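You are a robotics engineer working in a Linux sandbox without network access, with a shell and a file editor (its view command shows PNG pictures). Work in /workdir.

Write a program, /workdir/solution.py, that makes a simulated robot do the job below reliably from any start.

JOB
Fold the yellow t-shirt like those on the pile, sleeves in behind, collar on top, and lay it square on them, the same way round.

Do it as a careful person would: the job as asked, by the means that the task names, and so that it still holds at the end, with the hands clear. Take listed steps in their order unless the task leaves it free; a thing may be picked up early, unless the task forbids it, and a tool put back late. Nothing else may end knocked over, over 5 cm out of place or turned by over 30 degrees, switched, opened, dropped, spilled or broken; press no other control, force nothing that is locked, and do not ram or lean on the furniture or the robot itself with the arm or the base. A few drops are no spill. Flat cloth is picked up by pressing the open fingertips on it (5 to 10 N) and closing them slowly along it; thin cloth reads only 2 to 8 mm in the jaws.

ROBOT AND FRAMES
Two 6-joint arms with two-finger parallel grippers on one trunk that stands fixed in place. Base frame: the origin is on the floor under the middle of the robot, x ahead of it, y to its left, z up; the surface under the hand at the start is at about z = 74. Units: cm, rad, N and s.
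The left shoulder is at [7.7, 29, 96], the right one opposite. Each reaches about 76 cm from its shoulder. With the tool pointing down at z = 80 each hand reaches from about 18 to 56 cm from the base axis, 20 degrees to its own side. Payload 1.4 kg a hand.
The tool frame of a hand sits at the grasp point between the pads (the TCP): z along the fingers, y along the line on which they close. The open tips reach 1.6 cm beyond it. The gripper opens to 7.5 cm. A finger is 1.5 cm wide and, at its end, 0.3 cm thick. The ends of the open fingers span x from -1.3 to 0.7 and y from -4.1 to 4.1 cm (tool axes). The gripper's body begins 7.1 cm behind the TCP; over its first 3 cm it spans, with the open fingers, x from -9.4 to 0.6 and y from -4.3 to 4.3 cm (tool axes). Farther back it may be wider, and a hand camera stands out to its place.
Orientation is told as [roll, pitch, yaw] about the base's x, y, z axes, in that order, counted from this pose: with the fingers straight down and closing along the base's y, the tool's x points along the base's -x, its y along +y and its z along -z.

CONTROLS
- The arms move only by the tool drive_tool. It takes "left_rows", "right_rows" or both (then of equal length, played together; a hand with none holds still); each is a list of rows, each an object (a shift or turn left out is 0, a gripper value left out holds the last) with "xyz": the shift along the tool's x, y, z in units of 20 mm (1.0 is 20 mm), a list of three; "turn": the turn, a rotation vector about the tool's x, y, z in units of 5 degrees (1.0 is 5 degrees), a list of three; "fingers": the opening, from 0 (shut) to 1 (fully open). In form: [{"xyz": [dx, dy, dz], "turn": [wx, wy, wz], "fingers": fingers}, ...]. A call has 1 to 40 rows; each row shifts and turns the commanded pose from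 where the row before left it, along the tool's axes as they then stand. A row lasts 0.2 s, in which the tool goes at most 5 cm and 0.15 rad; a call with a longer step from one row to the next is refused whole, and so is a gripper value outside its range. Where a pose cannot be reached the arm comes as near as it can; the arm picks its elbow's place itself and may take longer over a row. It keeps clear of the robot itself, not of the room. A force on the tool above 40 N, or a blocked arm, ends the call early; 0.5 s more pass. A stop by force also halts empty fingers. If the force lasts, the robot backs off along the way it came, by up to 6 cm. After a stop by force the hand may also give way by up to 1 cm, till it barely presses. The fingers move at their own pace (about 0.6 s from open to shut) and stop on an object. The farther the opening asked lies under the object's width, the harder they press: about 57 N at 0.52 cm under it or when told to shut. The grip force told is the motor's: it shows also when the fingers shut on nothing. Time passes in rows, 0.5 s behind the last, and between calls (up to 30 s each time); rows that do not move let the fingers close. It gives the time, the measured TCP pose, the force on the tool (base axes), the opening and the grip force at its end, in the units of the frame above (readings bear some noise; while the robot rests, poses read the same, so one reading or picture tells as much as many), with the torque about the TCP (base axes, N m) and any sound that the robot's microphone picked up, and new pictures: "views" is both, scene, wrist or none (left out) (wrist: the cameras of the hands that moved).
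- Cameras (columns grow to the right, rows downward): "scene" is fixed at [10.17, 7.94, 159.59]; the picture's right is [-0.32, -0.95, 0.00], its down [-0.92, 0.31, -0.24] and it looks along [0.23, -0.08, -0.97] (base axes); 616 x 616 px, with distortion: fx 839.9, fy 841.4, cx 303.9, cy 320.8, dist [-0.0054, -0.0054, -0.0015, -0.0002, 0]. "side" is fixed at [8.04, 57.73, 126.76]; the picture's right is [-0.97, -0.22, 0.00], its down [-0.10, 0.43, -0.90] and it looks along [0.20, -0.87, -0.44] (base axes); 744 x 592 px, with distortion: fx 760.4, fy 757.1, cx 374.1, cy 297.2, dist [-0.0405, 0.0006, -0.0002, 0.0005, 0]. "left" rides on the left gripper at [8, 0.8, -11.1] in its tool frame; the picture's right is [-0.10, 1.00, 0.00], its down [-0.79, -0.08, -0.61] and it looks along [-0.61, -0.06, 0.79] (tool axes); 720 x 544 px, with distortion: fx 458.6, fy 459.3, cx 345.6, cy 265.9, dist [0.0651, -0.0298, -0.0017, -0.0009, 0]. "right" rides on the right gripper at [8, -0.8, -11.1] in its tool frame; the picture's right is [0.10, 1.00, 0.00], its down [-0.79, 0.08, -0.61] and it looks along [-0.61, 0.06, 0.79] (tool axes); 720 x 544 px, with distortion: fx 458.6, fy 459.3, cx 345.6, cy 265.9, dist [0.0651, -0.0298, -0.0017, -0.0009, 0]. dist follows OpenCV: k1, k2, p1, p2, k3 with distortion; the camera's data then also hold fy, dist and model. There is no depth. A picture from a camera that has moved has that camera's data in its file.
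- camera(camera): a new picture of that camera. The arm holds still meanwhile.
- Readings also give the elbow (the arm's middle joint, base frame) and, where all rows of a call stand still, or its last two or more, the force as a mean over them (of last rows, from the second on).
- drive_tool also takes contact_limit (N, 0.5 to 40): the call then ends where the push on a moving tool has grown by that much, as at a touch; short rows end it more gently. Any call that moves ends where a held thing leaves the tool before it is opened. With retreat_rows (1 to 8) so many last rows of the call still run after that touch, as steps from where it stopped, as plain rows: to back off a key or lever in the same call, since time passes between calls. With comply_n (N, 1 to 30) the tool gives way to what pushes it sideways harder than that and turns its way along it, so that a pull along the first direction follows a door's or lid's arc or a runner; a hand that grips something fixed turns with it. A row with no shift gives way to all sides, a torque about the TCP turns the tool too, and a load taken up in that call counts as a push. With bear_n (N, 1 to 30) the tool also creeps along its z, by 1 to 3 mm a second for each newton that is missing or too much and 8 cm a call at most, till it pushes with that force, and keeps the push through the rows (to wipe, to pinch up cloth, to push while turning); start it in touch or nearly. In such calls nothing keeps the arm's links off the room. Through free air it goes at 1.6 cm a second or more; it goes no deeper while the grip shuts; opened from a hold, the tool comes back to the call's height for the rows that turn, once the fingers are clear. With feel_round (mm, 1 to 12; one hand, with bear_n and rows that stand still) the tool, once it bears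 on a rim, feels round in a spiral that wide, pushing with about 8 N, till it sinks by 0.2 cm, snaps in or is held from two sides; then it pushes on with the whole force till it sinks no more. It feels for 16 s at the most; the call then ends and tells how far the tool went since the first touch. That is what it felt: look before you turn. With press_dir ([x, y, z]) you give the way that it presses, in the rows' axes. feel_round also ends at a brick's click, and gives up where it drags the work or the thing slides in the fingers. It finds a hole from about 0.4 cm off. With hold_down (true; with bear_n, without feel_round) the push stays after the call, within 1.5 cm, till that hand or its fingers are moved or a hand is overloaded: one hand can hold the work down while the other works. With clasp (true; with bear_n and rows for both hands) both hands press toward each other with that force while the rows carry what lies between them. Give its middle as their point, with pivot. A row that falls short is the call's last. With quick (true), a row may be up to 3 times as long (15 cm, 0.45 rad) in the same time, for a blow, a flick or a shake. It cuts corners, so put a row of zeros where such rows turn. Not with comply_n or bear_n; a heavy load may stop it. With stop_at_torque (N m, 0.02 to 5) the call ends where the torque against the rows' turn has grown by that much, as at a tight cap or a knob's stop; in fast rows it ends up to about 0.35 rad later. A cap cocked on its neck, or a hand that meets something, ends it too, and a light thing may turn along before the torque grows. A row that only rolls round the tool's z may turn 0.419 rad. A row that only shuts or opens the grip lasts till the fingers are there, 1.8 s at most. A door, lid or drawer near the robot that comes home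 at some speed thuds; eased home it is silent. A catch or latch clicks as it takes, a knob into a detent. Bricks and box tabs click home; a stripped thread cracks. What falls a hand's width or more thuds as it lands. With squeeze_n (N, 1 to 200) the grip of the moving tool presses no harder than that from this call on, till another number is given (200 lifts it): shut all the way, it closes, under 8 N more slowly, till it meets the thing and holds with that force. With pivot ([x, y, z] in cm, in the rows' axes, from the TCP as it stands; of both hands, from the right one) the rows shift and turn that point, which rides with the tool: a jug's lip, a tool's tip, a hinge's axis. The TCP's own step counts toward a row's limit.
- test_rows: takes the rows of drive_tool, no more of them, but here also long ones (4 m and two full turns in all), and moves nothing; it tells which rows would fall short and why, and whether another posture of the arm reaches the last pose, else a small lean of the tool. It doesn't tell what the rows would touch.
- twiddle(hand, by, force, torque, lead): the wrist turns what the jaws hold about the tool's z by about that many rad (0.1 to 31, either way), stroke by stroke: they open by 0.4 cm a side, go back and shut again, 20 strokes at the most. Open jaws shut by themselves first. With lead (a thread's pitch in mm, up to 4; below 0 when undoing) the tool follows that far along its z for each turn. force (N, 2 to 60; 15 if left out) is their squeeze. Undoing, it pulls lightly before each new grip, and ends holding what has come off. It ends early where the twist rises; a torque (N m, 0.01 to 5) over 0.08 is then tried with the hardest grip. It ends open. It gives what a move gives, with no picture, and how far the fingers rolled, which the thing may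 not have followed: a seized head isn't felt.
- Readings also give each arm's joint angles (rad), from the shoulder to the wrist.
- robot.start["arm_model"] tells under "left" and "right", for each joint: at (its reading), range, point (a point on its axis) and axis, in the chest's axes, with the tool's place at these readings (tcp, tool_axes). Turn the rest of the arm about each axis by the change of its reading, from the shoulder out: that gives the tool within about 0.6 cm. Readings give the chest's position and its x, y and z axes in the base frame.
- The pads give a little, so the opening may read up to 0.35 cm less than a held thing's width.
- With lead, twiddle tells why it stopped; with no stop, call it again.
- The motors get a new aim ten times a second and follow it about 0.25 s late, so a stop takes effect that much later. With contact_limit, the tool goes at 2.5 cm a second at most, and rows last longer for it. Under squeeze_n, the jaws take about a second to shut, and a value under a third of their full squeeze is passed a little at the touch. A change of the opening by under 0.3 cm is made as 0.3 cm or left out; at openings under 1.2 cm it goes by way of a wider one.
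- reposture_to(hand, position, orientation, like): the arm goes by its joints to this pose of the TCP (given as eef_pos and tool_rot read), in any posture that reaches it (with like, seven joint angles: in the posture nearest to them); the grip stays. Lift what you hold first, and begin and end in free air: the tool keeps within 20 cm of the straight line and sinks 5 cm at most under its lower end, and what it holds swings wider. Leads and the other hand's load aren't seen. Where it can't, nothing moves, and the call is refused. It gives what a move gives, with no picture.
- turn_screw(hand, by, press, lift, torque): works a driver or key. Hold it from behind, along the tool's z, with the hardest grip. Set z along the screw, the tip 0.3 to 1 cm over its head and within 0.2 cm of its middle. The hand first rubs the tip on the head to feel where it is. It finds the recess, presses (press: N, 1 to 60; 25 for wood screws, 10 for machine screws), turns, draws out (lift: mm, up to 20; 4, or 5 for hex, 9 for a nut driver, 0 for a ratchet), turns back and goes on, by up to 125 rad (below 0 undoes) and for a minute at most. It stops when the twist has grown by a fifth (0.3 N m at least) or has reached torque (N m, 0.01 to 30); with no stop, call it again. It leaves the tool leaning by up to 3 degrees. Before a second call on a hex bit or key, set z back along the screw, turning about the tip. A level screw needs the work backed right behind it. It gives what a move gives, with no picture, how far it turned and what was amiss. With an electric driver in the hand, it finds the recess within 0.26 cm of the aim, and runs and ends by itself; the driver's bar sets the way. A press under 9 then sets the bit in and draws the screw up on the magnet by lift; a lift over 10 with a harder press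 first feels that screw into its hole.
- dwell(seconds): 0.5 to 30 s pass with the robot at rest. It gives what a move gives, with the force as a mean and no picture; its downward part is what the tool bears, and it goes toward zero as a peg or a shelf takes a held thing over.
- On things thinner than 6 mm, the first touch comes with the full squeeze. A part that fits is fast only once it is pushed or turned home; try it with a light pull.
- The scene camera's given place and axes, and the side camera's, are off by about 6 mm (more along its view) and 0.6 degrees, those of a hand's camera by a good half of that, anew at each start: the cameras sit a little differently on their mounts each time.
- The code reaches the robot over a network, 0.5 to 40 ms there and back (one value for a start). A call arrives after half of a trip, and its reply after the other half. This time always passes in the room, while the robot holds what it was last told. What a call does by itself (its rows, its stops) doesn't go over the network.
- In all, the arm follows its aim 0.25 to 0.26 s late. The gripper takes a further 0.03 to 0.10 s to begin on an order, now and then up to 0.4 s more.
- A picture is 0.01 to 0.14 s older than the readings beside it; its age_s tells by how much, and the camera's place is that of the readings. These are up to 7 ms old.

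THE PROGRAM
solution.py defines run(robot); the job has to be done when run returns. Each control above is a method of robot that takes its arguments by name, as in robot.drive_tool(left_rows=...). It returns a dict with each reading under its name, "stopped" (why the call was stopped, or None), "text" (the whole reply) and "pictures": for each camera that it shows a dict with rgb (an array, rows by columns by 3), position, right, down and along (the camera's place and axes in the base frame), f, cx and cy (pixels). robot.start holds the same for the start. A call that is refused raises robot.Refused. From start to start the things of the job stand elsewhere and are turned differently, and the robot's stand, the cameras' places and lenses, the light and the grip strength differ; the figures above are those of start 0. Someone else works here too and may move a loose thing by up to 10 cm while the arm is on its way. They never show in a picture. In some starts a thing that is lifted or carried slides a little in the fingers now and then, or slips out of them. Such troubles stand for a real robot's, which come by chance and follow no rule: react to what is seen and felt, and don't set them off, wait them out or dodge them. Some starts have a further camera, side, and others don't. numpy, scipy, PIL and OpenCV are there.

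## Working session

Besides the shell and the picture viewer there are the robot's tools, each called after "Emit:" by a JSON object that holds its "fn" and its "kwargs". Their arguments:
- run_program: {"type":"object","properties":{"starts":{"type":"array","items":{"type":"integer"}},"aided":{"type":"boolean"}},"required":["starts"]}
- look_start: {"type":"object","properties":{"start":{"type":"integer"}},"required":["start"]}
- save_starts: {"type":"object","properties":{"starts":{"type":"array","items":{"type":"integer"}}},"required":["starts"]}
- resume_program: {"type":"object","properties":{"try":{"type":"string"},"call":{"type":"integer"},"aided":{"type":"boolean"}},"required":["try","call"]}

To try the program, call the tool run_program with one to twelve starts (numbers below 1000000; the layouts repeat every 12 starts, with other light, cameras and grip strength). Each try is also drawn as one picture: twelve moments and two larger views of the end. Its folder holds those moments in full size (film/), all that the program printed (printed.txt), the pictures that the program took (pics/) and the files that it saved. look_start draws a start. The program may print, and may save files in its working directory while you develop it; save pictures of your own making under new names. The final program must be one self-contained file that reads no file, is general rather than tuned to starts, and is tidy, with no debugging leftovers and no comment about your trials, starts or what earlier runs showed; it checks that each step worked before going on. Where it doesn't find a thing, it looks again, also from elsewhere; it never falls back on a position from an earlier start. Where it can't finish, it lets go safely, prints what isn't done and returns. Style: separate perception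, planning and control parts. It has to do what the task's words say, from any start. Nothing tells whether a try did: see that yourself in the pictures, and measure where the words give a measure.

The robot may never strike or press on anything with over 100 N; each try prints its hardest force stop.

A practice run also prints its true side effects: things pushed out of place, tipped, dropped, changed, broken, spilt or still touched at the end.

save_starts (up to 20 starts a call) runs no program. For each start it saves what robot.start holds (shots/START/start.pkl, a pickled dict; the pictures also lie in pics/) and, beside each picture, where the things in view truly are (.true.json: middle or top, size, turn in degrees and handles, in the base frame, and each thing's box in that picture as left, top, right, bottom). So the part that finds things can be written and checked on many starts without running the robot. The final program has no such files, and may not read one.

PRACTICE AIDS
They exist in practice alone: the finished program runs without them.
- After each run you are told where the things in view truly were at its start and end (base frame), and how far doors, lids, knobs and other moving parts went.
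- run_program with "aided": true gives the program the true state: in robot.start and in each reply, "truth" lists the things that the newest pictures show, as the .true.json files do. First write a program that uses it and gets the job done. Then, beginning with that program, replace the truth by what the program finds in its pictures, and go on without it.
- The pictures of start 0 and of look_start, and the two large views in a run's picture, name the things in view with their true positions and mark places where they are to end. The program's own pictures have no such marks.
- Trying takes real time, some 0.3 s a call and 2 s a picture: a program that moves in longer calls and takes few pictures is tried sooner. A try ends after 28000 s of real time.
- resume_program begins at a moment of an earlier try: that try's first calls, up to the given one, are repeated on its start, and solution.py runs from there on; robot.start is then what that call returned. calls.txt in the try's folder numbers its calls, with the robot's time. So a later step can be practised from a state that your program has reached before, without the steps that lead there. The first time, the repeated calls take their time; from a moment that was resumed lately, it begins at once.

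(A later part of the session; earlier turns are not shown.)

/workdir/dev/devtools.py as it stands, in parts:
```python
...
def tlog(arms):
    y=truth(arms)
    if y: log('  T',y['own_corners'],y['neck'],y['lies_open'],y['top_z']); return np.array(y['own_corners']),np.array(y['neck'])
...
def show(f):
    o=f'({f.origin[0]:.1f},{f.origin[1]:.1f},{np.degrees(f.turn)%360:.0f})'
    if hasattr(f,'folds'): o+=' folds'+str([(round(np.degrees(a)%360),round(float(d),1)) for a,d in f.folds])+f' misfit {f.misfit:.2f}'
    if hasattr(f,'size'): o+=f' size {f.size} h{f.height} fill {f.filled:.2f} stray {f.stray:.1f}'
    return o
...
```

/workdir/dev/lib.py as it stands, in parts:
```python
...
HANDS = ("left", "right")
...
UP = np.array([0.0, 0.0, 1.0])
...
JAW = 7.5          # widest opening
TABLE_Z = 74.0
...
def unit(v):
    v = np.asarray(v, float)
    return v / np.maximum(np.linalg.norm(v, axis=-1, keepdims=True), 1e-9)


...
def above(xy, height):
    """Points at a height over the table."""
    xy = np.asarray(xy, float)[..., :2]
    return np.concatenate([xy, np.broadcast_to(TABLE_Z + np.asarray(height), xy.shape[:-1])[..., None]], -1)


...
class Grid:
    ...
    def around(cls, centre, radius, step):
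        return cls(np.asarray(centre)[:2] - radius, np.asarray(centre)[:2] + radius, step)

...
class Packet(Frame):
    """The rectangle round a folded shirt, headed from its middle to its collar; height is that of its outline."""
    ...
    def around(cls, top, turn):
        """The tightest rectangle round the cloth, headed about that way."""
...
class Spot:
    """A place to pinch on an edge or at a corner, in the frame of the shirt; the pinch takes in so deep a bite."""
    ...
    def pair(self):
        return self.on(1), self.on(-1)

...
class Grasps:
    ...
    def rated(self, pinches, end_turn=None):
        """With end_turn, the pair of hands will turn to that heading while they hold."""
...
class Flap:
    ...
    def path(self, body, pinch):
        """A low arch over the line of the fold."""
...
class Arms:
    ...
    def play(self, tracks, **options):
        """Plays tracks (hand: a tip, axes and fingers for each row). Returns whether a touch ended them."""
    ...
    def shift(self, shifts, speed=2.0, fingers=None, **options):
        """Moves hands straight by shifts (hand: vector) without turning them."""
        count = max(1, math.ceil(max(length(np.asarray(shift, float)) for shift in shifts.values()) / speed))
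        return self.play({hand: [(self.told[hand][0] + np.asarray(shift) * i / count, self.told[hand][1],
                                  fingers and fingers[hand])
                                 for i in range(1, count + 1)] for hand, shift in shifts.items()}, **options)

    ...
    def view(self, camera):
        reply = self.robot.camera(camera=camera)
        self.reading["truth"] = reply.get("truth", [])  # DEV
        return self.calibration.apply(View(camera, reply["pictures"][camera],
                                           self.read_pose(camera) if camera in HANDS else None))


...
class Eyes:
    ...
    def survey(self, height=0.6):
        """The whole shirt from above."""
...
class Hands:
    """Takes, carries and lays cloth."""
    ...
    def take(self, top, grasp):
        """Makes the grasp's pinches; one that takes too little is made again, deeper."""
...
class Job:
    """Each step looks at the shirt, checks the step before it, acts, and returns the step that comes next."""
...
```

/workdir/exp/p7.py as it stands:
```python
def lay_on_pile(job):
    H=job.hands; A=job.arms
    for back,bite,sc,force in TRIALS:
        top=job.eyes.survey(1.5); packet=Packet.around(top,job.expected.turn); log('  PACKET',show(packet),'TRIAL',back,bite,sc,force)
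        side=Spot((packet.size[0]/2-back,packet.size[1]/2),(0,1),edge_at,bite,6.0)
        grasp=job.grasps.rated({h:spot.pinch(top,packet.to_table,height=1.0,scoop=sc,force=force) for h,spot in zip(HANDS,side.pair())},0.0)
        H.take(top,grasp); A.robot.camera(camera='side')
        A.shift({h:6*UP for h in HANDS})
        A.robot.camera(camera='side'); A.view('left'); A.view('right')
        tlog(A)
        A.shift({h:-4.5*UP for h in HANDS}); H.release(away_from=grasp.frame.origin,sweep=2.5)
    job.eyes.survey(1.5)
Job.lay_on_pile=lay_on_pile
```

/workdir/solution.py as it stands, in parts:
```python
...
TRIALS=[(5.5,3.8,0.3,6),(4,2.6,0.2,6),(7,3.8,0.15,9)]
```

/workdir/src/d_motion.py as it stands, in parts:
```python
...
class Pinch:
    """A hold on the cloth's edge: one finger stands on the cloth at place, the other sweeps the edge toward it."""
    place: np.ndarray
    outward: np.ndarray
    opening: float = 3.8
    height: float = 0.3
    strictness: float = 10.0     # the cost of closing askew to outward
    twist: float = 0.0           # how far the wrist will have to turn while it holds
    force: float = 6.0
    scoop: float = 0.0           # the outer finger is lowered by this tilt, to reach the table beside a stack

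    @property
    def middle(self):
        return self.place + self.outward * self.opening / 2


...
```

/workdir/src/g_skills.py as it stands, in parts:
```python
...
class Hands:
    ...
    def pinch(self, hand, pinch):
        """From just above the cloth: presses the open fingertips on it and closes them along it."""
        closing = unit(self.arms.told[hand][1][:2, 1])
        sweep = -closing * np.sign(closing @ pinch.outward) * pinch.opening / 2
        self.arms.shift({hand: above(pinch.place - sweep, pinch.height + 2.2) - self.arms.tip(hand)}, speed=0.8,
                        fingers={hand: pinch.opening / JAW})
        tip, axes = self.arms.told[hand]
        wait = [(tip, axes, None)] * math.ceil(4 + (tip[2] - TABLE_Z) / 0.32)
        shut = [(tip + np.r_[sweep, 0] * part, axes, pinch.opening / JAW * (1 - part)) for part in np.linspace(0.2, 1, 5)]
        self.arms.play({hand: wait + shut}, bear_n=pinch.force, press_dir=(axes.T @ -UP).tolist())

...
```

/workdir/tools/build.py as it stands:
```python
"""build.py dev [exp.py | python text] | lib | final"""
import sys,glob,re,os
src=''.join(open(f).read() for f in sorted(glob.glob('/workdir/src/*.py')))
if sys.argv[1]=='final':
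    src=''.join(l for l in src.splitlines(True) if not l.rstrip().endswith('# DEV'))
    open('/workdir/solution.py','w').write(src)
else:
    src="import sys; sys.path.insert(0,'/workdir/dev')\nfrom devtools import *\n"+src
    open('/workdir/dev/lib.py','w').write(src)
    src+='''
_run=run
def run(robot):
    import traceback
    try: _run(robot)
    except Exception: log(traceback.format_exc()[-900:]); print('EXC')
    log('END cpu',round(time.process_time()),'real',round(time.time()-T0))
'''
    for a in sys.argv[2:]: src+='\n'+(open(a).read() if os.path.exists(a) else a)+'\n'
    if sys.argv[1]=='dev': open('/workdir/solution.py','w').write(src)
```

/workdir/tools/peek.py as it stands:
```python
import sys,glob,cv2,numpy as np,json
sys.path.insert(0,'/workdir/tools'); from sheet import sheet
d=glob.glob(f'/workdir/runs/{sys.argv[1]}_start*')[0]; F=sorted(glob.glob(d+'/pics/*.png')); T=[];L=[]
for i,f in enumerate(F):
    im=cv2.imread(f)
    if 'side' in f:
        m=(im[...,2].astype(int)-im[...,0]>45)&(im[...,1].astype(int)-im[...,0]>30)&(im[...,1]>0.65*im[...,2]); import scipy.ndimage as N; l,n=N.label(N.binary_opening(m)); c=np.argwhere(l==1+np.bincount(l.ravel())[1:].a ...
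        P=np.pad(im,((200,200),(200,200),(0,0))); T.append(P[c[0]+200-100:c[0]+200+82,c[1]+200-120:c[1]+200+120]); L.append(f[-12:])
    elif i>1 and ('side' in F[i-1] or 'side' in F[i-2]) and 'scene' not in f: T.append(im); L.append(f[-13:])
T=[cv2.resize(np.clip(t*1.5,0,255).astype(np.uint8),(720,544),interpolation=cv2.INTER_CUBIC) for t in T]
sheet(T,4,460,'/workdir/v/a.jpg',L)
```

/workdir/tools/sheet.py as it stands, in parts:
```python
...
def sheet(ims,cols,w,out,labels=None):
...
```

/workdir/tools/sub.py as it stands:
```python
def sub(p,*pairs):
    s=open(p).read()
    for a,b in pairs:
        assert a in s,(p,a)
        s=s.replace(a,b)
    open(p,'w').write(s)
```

View /workdir/v/a.jpg

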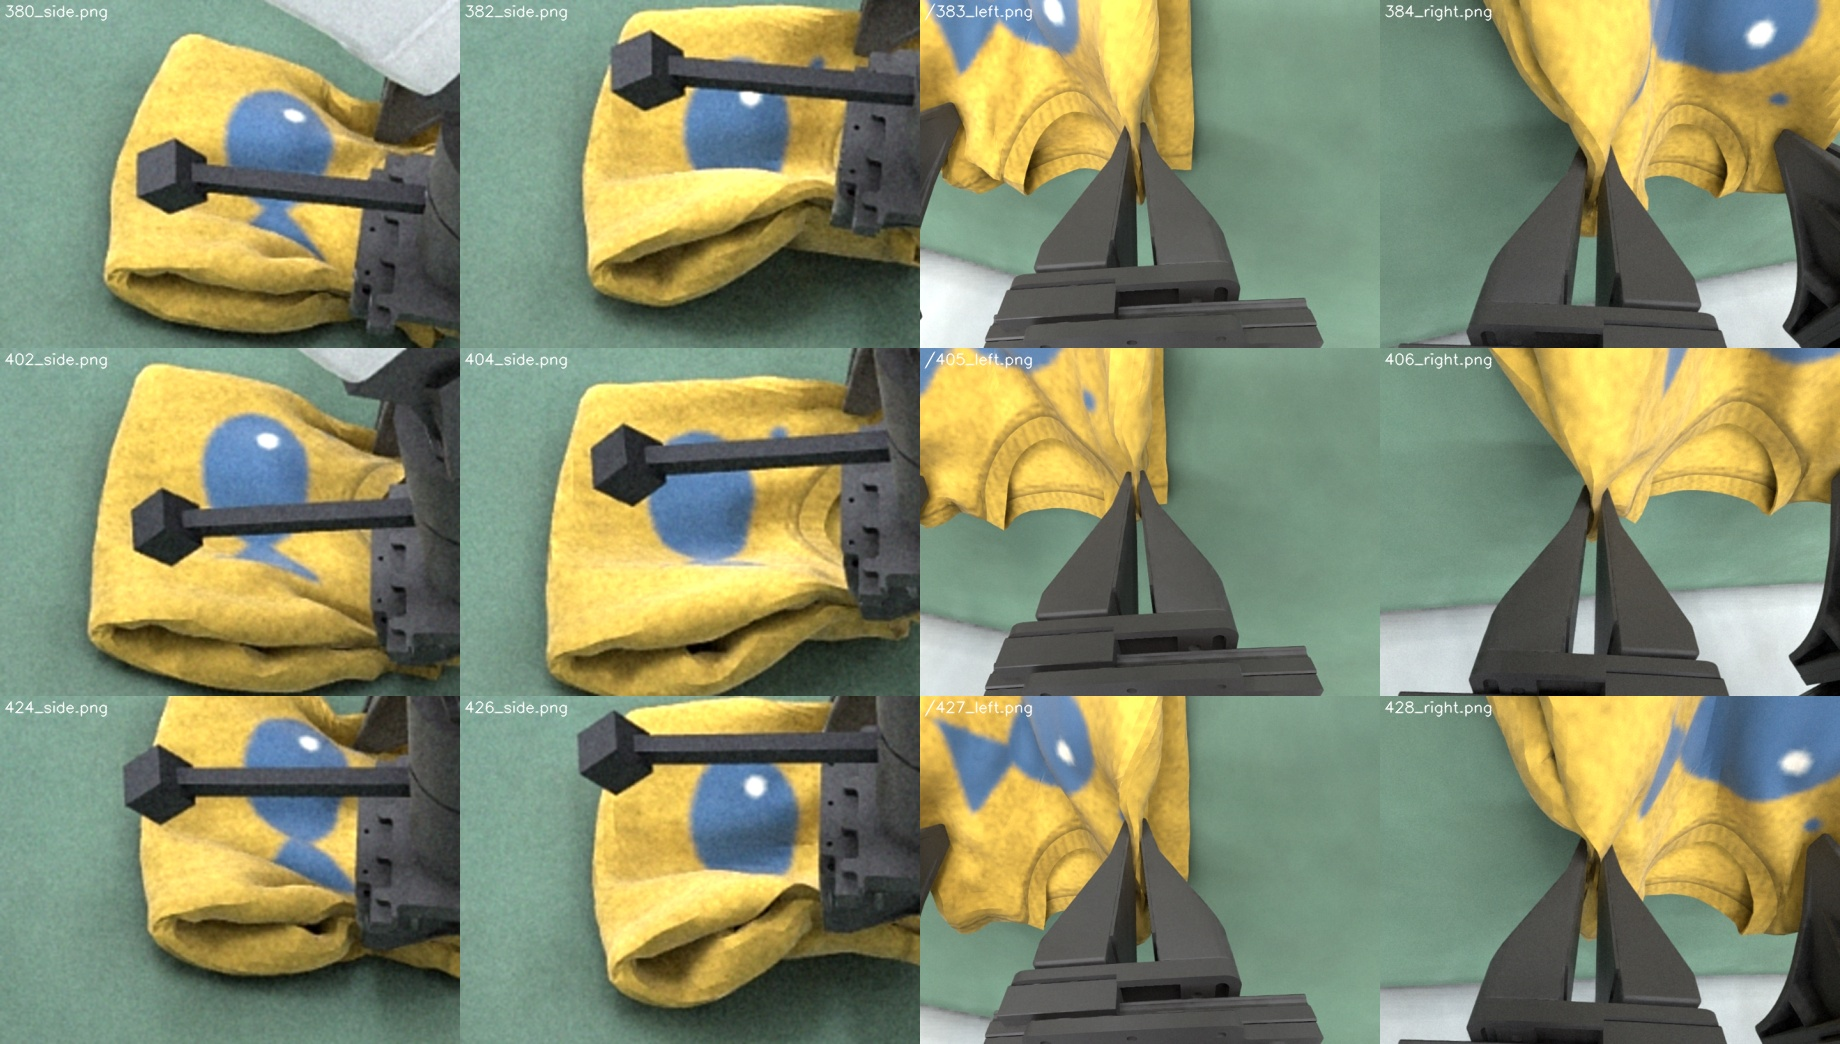

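```bash
cd /workdir; python3 - <<'EOF'
import sys; sys.path.insert(0,'/workdir/tools')
from sub import sub
sub('src/d_motion.py',("""    force: float = 6.0
""","""    force: float = 6.0
    sink: float = 0.0
"""))
sub('src/g_skills.py',("""        shut = [(tip + np.r_[sweep, 0] * part,""","""        sinking = math.sin(pinch.scoop) * pinch.opening / 2 + pinch.sink       # keeps the outer finger down as it closes
        shut = [(tip + np.r_[sweep, -sinking] * part,"""))
sub('exp/p7.py',("back,bite,sc,force in","back,bite,sc,force,sink in"),("force=force)","force=force,sink=sink)"),("bite,sc,force)","bite,sc,force,sink)"))
EOF
python3 tools/build.py dev exp/p7.py "TRIALS=[(5.5,3.2,0.3,6,0.3),(4,3.2,0.15,6,0.3),(7,3.8,0.45,6,0.3)]"; grep -B5 HELD runs/075_start5/log.txt | cut -c1-120
```

```text
  close right [-0.3 -0.3] 0.34
t=505.6 (2s) l:[50.  8.6 77.7] e[ 0.1 -0.  0.2] 1.2d F[-4. 2. -0.] w5.05  
t=510.2 (15s) l:[50.8 5.6 74.7] e[ 0.6 -0.5 -0. ] 2.0d F[-4. 4. 6.] w0.41  
t=511.3 (5s) r:[51.3 -7.8 77.2] e[-0.4 -0.5 -0. ] 1.2d F[-5. -2. 1.] w5.1  
t=515.9 (21s) r:[51.3 -5.1 74.5] e[-0.1 -0.4 0. ] 0.3d F[-2. -4. 7.] w0.63  
  HELD [0.41, 0.63] 11.4
--
  close right [ 0.1 -0.3] 0.35
t=533.7 (2s) l:[51.3 8.6 77.4] e[-0.1 -0.  0.4] 1.0d F[-0. 1. 2.] w3.91  
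t=538.0 (10s) l:[51.8 6.4 74.5] e[ 0.2 -0.3 -0. ] 1.7d F[-5. 4. 6.] w0.32  
t=539.4 (4s) r:[54. -7.9 77.1] e[-0.6 -0.3 -0. ] 1.0d F[-5. -2. 1.] w3.86  
t=543.8 (15s) r:[54.4 -5.9 74.4] e[ 0.1 -0.2 0. ] 0.8d F[-5. -4. 9.] w0.5  
  HELD [0.32, 0.5] 13.0
--
  close right [ 0.  -0.4] 0.36
t=566.0 (2s) l:[49.  7. 77.3] e[-0.1 0.  0.3] 0.8d F[ 0. -0. 1.] w5.08  
t=571.0 (16s) l:[49.3 4.2 74.7] e[-0.2 -0.3 -0. ] 1.6d F[ 3. 3. 14.] w0.48  
t=572.2 (4s) r:[51.3 -9.3 77.3] e[-0.6 -0.3 -0.1] 0.9d F[-4. -2. 0.] w5.14  
t=577.3 (24s) r:[51.3 -7. 74.3] e[-0.3 -0.5 -0. ] 0.4d F[-4. -5. 11.] w0.62  
  HELD [0.48, 0.62] 11.4
```

Emit:
{"fn": "resume_program", "kwargs": {"try": "073_start5", "call": 322, "aided": true}}

```text
start 5: the program ran to its end; ended at 586 s after 66 calls; force stops 0; side effects: none; picture: runs/076_start5/film.png
truly, at the start (base frame, cm): yellow t-shirt middle [38.1, -11.4, 76.2], its own corners (two of the hem, then the upper outer ends) [[31.6, -14.7, 75.7], [32.6, -11.6, 74.1], [37.8, -14.3, 74.1], [35.1, -0.2, 74.1]], the middle of its top edge [41.9, -10.6, 74.4], 24% lying open; folded red t-shirt middle [29.7, -39.1, 79.1], turned -88.0 degrees; folded white t-shirt middle [29.7, -39.6, 77.0], turned -87.0 degrees; folded blue t-shirt middle [30.2, -39.1, 75.0], turned -90.0 degrees
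truly, at the end (base frame, cm): yellow t-shirt middle [47.2, -2.6, 75.4], its own corners (two of the hem, then the upper outer ends) [[56.3, 2.3, 74.8], [52.2, -6.9, 74.7], [50.3, -2.5, 74.8], [45.9, 1.3, 75.6]], the middle of its top edge [56.3, 0.2, 75.2], 28% lying open; folded red t-shirt middle [29.7, -39.1, 79.1], turned -88.0 degrees; folded white t-shirt middle [29.7, -39.6, 77.0], turned -87.0 degrees; folded blue t-shirt middle [30.2, -39.1, 75.0], turned -90.0 degrees
```

```bash
cd /workdir; grep -A3 -B4 -E 'HELD' runs/076_start5/log.txt | cut -c1-130; python3 tools/peek.py 076
```

```text
t=505.6 (2s) l:[50.  8.6 77.7] e[ 0.1 -0.1 0.3] 0.8d F[-4. 1. 1.] w4.47  
t=510.2 (12s) l:[50.5 5.9 74.4] e[ 0.3 -0.6 -0. ] 2.1d F[-2. 3. 11.] w0.36  
t=511.4 (4s) r:[51.4 -8. 77.4] e[-0.4 -0.3 0.1] 0.8d F[-1. -0. 2.] w4.49  
t=516.0 (18s) r:[51.3 -5.7 74.3] e[-0.3 -0.3 -0. ] 0.9d F[-2. -5. 12.] w0.52  
  HELD [0.36, 0.52] 12.6
t=517.3 (7s) l:[50.4 5.9 79.2] e[ 0.1 -0.3 -0.7] 1.8d F[-1. -1. -1.] w0.35 r:[51.4 -5.8 78.8] e[-0.1 -0.2 -0.7] 0.5d F[ 2. -0. -2.
  T [[56.0, 3.5, 74.7], [52.2, -4.6, 76.5], [50.7, -1.0, 75.3], [45.8, 3.2, 75.0]] [56.4, 1.2, 76.5] 0.25 81.1
t=518.6 (7s) l:[50.1 6. 75.5] e[-0.1 -0.2 0.1] 1.2d F[0. 1. 2.] w0.35 r:[51. -5.9 75.2] e[-0.4 -0.3 0.2] 0.9d F[-1. -0. 3.] w0.5  
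--
t=533.3 (2s) l:[50.6 8.4 77.3] e[-0.3 -0.2 0.6] 0.7d F[-3. 1. 1.] w4.48  
t=537.4 (9s) l:[51.2 5.8 74.6] e[-0.2 -0.5 -0. ] 2.3d F[-4. 5. 12.] w0.36  
t=538.8 (4s) r:[54.2 -7.4 77.2] e[-0.4 -0.2 0. ] 0.9d F[-4. -2. 1.] w4.47  
t=543.1 (15s) r:[54.4 -5.4 74.2] e[ 0.2 -0.4 0. ] 1.0d F[-4. -5. 12.] w0.77  
  HELD [0.36, 0.77] 11.9
t=544.3 (5s) l:[51.5 5.7 79.2] e[ 0.1 -0.3 -0.6] 2.0d F[ 1. 0. -1.] w0.36 r:[54.2 -5.3 78.9] e[ 0. -0.1 -0.7] 0.5d F[ 0. -0. -1.] 
  T [[55.8, 3.7, 74.9], [52.0, -5.5, 77.2], [50.5, -1.4, 75.3], [45.6, 2.8, 75.0]] [56.0, 1.5, 77.1] 0.26 81.5
t=545.6 (6s) l:[51.1 5.9 75.5] e[-0.3 -0.2 0.1] 1.4d F[-0. 0. 3.] w0.36 r:[53.8 -5.5 75.1] e[-0.5 -0.3 0. ] 1.0d F[-0. -1. 3.] w0.
--
t=565.3 (2s) l:[48.3 7.1 77.3] e[-0.4 0.2 0.1] 0.5d F[-3. 2. 1.] w5.07  
t=570.2 (11s) l:[49.1 3.6 74.5] e[-0. -0.8 -0. ] 3.3d F[-4. 4. 12.] w0.42  
t=571.4 (4s) r:[50.9 -9.3 77.3] e[-0.4 -0.3 0. ] 0.9d F[-5. -2. 1.] w5.08  
t=576.5 (20s) r:[50.6 -6.3 74.2] e[-0.3 0.2 0. ] 1.7d F[-4. -4. 12.] w0.63  
  HELD [0.42, 0.63] 11.6
t=577.6 (6s) l:[49.3 4. 79. ] e[ 0.1 -0.2 -0.7] 1.5d F[ 0. 0. -2.] w0.41 r:[50.9 -6.3 78.8] e[-0.  0.1 -0.7] 0.6d F[ 0. 0. -1.] w0
  T [[56.3, 2.6, 74.8], [52.1, -5.8, 77.0], [50.5, -2.0, 75.1], [45.9, 1.4, 75.6]] [56.5, 0.6, 76.1] 0.25 81.2
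t=579.0 (8s) l:[48.9 4.2 75.2] e[-0.3 -0. -0. ] 1.0d F[-2. 1. 3.] w0.41 r:[50.4 -6.5 75.1] e[-0.4 -0.1 0.1] 1.1d F[-0. -0. 1.] w0.
```

View /workdir/v/a.jpg

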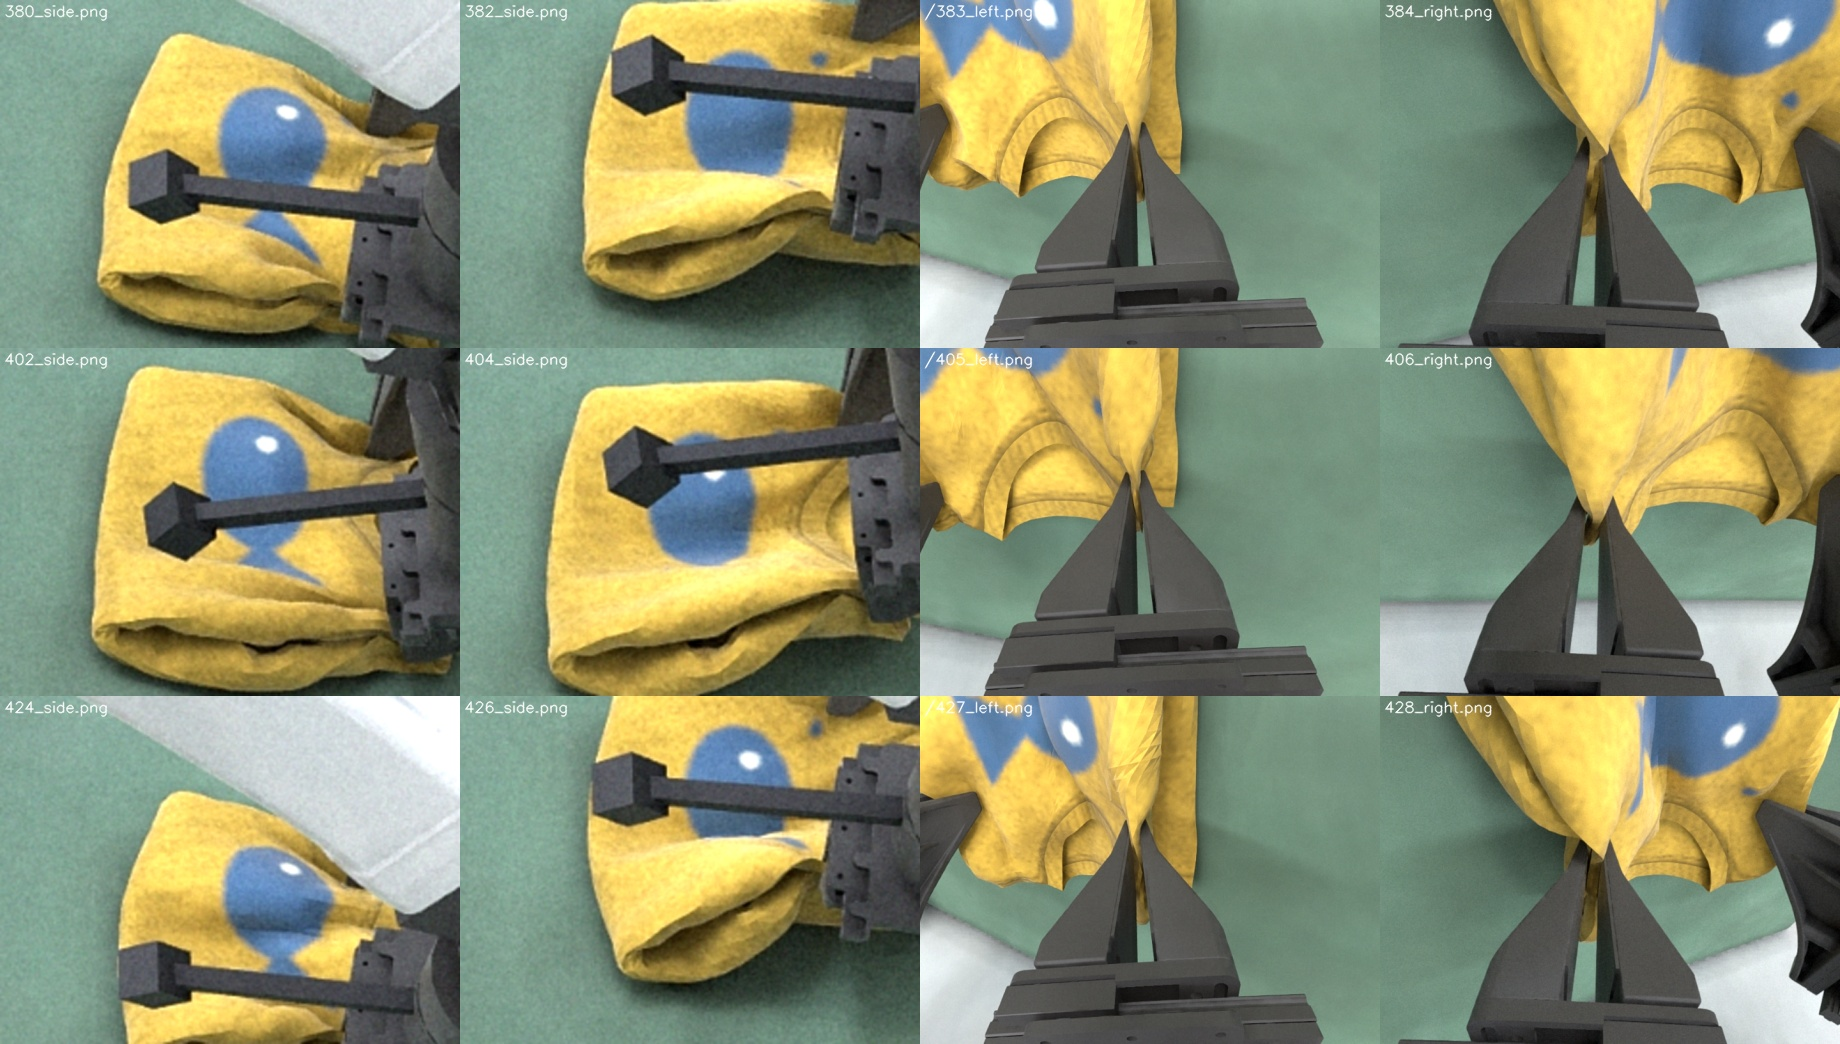

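```bash
cd /workdir; cat > exp/p8.py <<'EOF'
def pinch(self, hand, pinch):
    closing = unit(self.arms.told[hand][1][:2, 1])
    sweep = -closing * np.sign(closing @ pinch.outward) * pinch.opening / 2
    self.arms.shift({hand: above(pinch.place - sweep, pinch.height + 2.2) - self.arms.tip(hand)}, speed=0.8, fingers={hand: pinch.opening / JAW})
    tip, axes = self.arms.told[hand]
    wait = [(tip, axes, None)] * math.ceil(4 + (tip[2] - TABLE_Z) / 0.32)
    self.arms.play({hand: wait}, bear_n=pinch.force, press_dir=(axes.T @ -UP).tolist(),hold_down=True); self.arms.view(hand)
    sinking = math.sin(pinch.scoop) * pinch.opening / 2 + pinch.sink
    for a,b in ((0,0.4),(0.4,0.7),(0.7,1)):
        tip, axes = self.arms.told[hand]
        shut = [(tip + np.r_[sweep, -sinking] * (part-a), axes, pinch.opening / JAW * (1 - part)) for part in np.linspace(a, b, 3)[1:]]
        self.arms.play({hand: [(tip,axes,None)]*3+shut}, bear_n=pinch.force, press_dir=(axes.T @ -UP).tolist(),hold_down=True); self.arms.view(hand)
Hands.pinch=pinch
def lay_on_pile(job):
    H=job.hands; A=job.arms
    for back,bite,sc,force,sink in TRIALS:
        top=job.eyes.survey(1.5); packet=Packet.around(top,job.expected.turn); log('  PACKET',show(packet),'TRIAL',back,bite,sc,force,sink)
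        side=Spot((packet.size[0]/2-back,packet.size[1]/2),(0,1),edge_at,bite,6.0)
        grasp=job.grasps.rated({h:spot.pinch(top,packet.to_table,height=1.0,scoop=sc,force=force,sink=sink) for h,spot in list(zip(HANDS,side.pair()))[::-1]},0.0)
        H.take(top,grasp)
        A.shift({h:6*UP for h in HANDS}); A.view('right'); A.view('left')
        tlog(A)
Job.lay_on_pile=lay_on_pile
EOF
python3 tools/build.py dev exp/p8.py "TRIALS=[(5.5,3.2,0.2,6,0.2)]"
```

```text
(no output)
```

Emit:
{"fn": "resume_program", "kwargs": {"try": "073_start5", "call": 322, "aided": true}}

```text
start 5: the program ran to its end; ended at 525 s after 29 calls; force stops 0; side effects: given tee is still touched; picture: runs/077_start5/film.png
truly, at the start (base frame, cm): yellow t-shirt middle [38.1, -11.4, 76.2], its own corners (two of the hem, then the upper outer ends) [[31.6, -14.7, 75.7], [32.6, -11.6, 74.1], [37.8, -14.3, 74.1], [35.1, -0.2, 74.1]], the middle of its top edge [41.9, -10.6, 74.4], 24% lying open; folded red t-shirt middle [29.7, -39.1, 79.1], turned -88.0 degrees; folded white t-shirt middle [29.7, -39.6, 77.0], turned -87.0 degrees; folded blue t-shirt middle [30.2, -39.1, 75.0], turned -90.0 degrees
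truly, at the end (base frame, cm): yellow t-shirt middle [47.0, -0.7, 76.7], its own corners (two of the hem, then the upper outer ends) [[55.9, 3.9, 74.8], [52.0, -4.5, 77.1], [50.6, -1.0, 75.4], [45.8, 3.7, 75.0]], the middle of its top edge [56.1, 1.4, 76.2], 24% lying open; folded red t-shirt middle [29.7, -39.1, 79.1], turned -88.0 degrees; folded white t-shirt middle [29.7, -39.6, 77.0], turned -87.0 degrees
```

```bash
cd /workdir; cat runs/077_start5/log.txt | cut -c1-130; cat > tools/crop.py <<'EOF'
import sys,glob,cv2,numpy as np
sys.path.insert(0,'/workdir/tools'); from sheet import sheet
d=glob.glob(f'/workdir/runs/{sys.argv[1]}_start*')[0]; F=[f for f in sorted(glob.glob(d+'/pics/*.png')) if 'left' in f or 'right' in f]
sheet([np.clip(cv2.imread(f)[40:380,150:560]*1.4,0,255).astype(np.uint8) for f in F],4,450,'/workdir/v/a.jpg',[f[-13:] for f in F])
EOF
python3 tools/crop.py 077
```

```text
resumed /workdir/runs/074_start5/state0322.pkl 0.0
STEP lay_on_pile t 491.4 call 322
t=497.7 (8s) l:[28.3 44.2 99.2] e[ 0.2 0.2 -0.7] 0.6d F[ 0. -0. -1.] w7.46 r:[ 27.9 -43.9 100.1] e[-0.1 0.1 0.1] 0.8d F[-0. -0. -1
  T [[55.2, 4.2, 74.7], [51.7, -4.2, 74.7], [50.2, -0.5, 75.2], [45.3, 4.5, 74.9]] [55.5, 1.5, 74.8] 0.29 78.1
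  SURVEY 1 area 342 t 497.7 cpu 2 real 9
  PACKET (46.9,-0.2,6) size [18.8 19.5] h1.5 fill 0.93 stray 0.4 TRIAL 5.5 3.2 0.2 6 0.2
  pinch {'right': (array([51.4, -5.7]), -1.0, array([11., 13.])), 'left': (array([50. ,  6.8]), 0.0, array([  1., -11.]))} 0.09
t=503.5 (5s) r:[51.7 -8.3 79.5] e[ 0.1 -0.4 0. ] 1.3d F[-4. -1. 0.] w4.49 l:[49.9 8.8 79.7] e[ 0.2 -0.2 0.2] 1.9d F[-4. 1. 1.] w4.
t=504.2 (0s) r:[51.7 -8.3 79.5] e[ 0.1 -0.4 0. ] 1.2d F[0. 1. 0.] w4.49 l:[49.9 8.8 79.6] e[ 0.1 -0.2 0.1] 1.7d F[-6. 2. -0.] w4.4
  close right [-0.4 -0.4] 0.35
  close left [-0.1  0.6] 0.45
t=505.6 (2s) r:[51.4 -7.9 77.3] e[-0.2 -0.5 0.1] 1.4d F[-0. -0. 1.] w4.49  
t=509.0 (7s) r:[51.3 -7.9 74.2] e[-0.3 -0.5 -0. ] 1.1d F[-2. -2. 9.] w4.49  {'right_still pressing with': '6'}
t=510.6 (6s) r:[51.4 -6.8 74.3] e[-0.2 -0.3 0. ] 0.4d F[ 1. -2. 8.] w2.66  {'right_still pressing with': '6'}
t=512.2 (6s) r:[51.4 -6.1 74.5] e[-0.1 -0.2 0. ] 0.6d F[-3. -3. 8.] w1.12  {'right_still pressing with': '6'}
t=513.7 (7s) r:[51.5 -5.6 74.4] e[ 0.1 -0.4 0. ] 0.2d F[-4. -4. 10.] w0.5  {'right_still pressing with': '6'}
t=515.1 (6s) l:[49.6 8.7 77.3] e[-0.2 -0.1 0.2] 1.3d F[-0. 0. 1.] w4.47  {'right_still pressing with': '6'}
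t=518.5 (13s) l:[49.7 8.7 74.5] e[-0. -0.2 -0. ] 1.2d F[-2. 1. 8.] w4.47  {'left_still pressing with': '6', 'right_still pressing 
t=520.1 (7s) l:[49.8 7.7 74.5] e[ 0. -0.2 -0. ] 1.5d F[2. 2. 6.] w2.67  {'left_still pressing with': '6', 'right_still pressing wi
t=521.7 (7s) l:[49.9 7. 74.5] e[ 0. -0.3 -0. ] 1.8d F[-4. 4. 9.] w1.39  {'left_still pressing with': '6', 'right_still pressing wi
t=523.3 (9s) l:[50.  6.5 74.5] e[ 0. -0.2 -0. ] 1.5d F[-4. 5. 9.] w0.5  {'left_still pressing with': '6', 'right_still pressing wi
  HELD [0.5, 0.5] 12.6
t=525.0 (8s) l:[50.  6.5 79.5] e[ 0. -0.1 -0.7] 1.1d F[-0. 0. -1.] w0.34 r:[51.2 -5.6 79.5] e[-0.1 -0.2 -0.7] 0.7d F[-0. -1. -2.] 
  T [[55.9, 3.9, 74.8], [52.0, -4.5, 77.1], [50.6, -1.0, 75.4], [45.8, 3.7, 75.0]] [56.1, 1.4, 76.2] 0.24 81.8
END cpu 3 real 94
```

View /workdir/v/a.jpg

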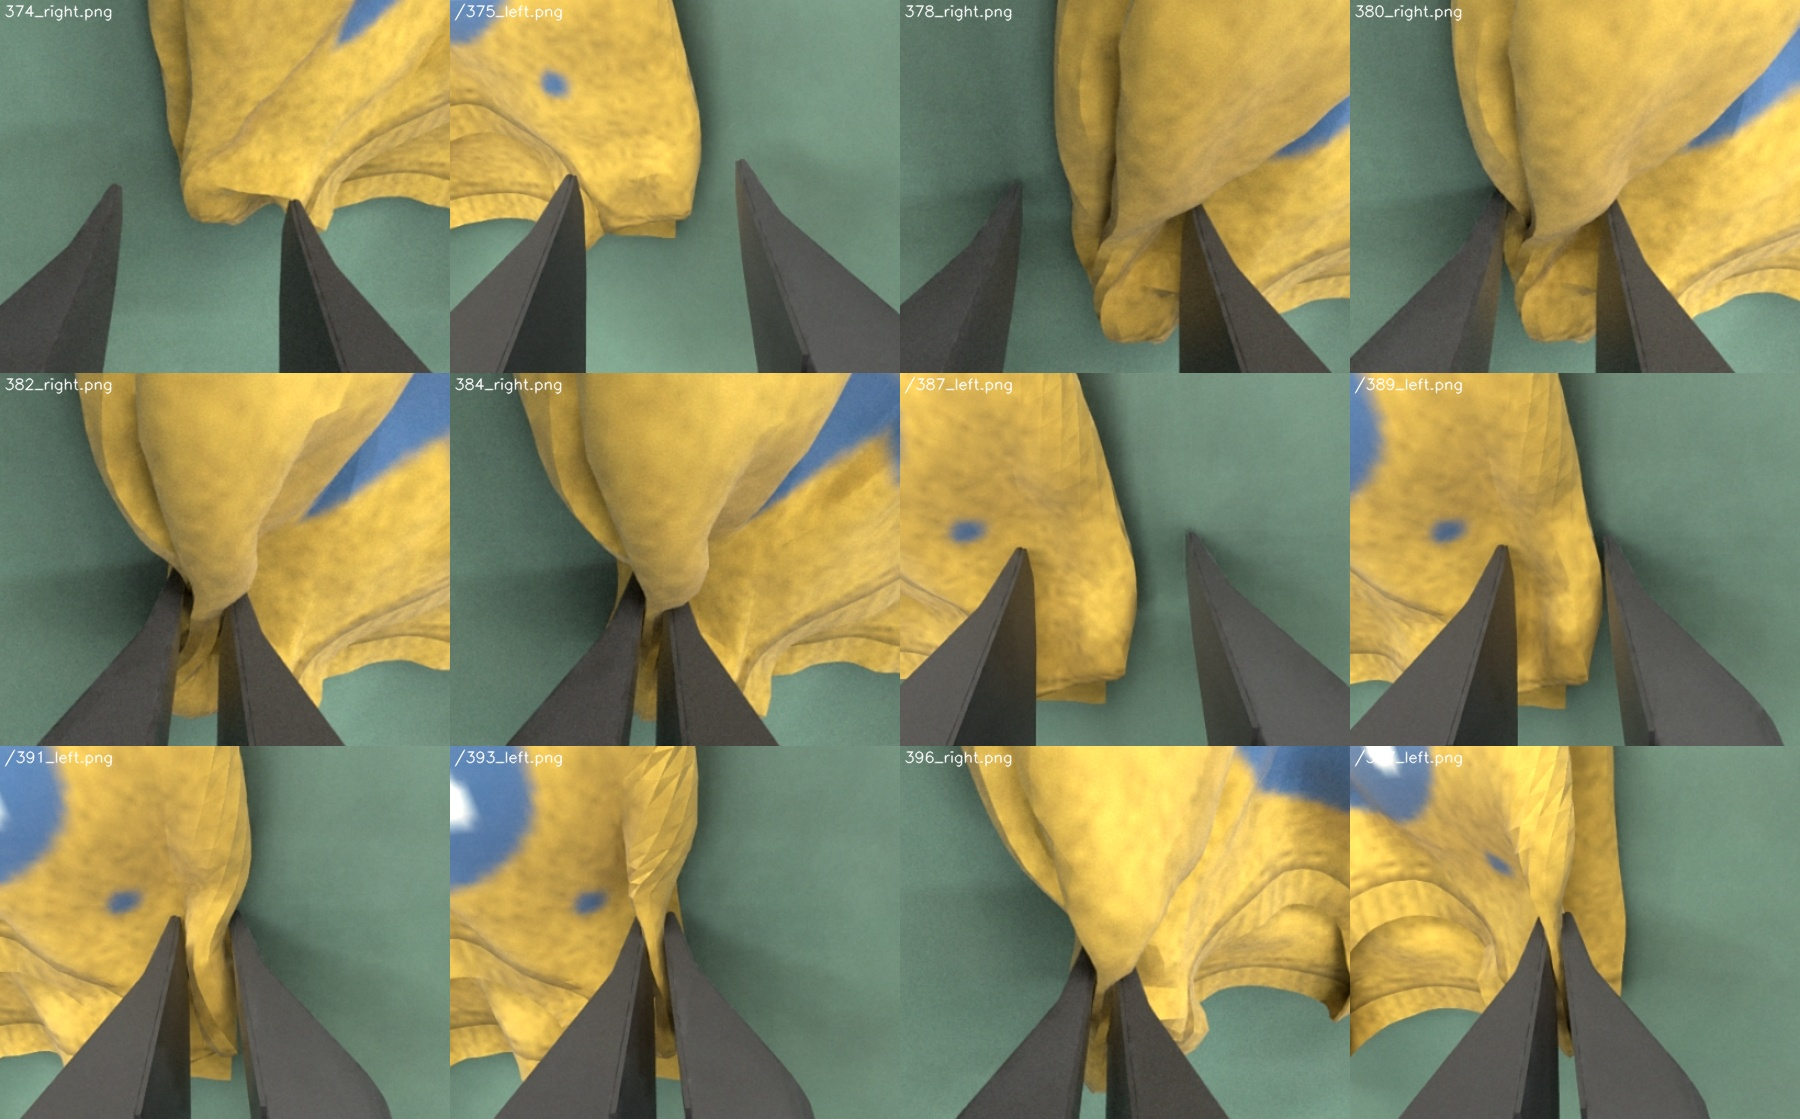

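```bash
cd /workdir; python3 tools/build.py dev exp/p7.py "TRIALS=[(5.5,4.7,0.2,6,0.2),(5.5,5.3,0.2,6,0.2)]"
```

```text
(no output)
```

Emit:
{"fn": "resume_program", "kwargs": {"try": "073_start5", "call": 322, "aided": true}}

```text
start 5: the program ran to its end; ended at 1033 s after 343 calls; force stops 2, the hardest at 40 N; side effects: none; picture: runs/078_start5/film.png
truly, at the start (base frame, cm): yellow t-shirt middle [38.1, -11.4, 76.2], its own corners (two of the hem, then the upper outer ends) [[31.6, -14.7, 75.7], [32.6, -11.6, 74.1], [37.8, -14.3, 74.1], [35.1, -0.2, 74.1]], the middle of its top edge [41.9, -10.6, 74.4], 24% lying open; folded red t-shirt middle [29.7, -39.1, 79.1], turned -88.0 degrees; folded white t-shirt middle [29.7, -39.6, 77.0], turned -87.0 degrees; folded blue t-shirt middle [30.2, -39.1, 75.0], turned -90.0 degrees
truly, at the end (base frame, cm): yellow t-shirt middle [47.2, -3.6, 75.5], its own corners (two of the hem, then the upper outer ends) [[55.3, -0.6, 74.9], [49.1, -11.1, 76.0], [47.7, -7.5, 75.1], [50.3, -3.5, 74.7]], the middle of its top edge [55.8, -2.2, 75.0], 30% lying open; folded red t-shirt middle [29.7, -39.1, 79.1], turned -88.0 degrees; folded white t-shirt middle [29.7, -39.6, 77.0], turned -87.0 degrees; folded blue t-shirt middle [30.2, -39.1, 75.0], turned -90.0 degrees
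```

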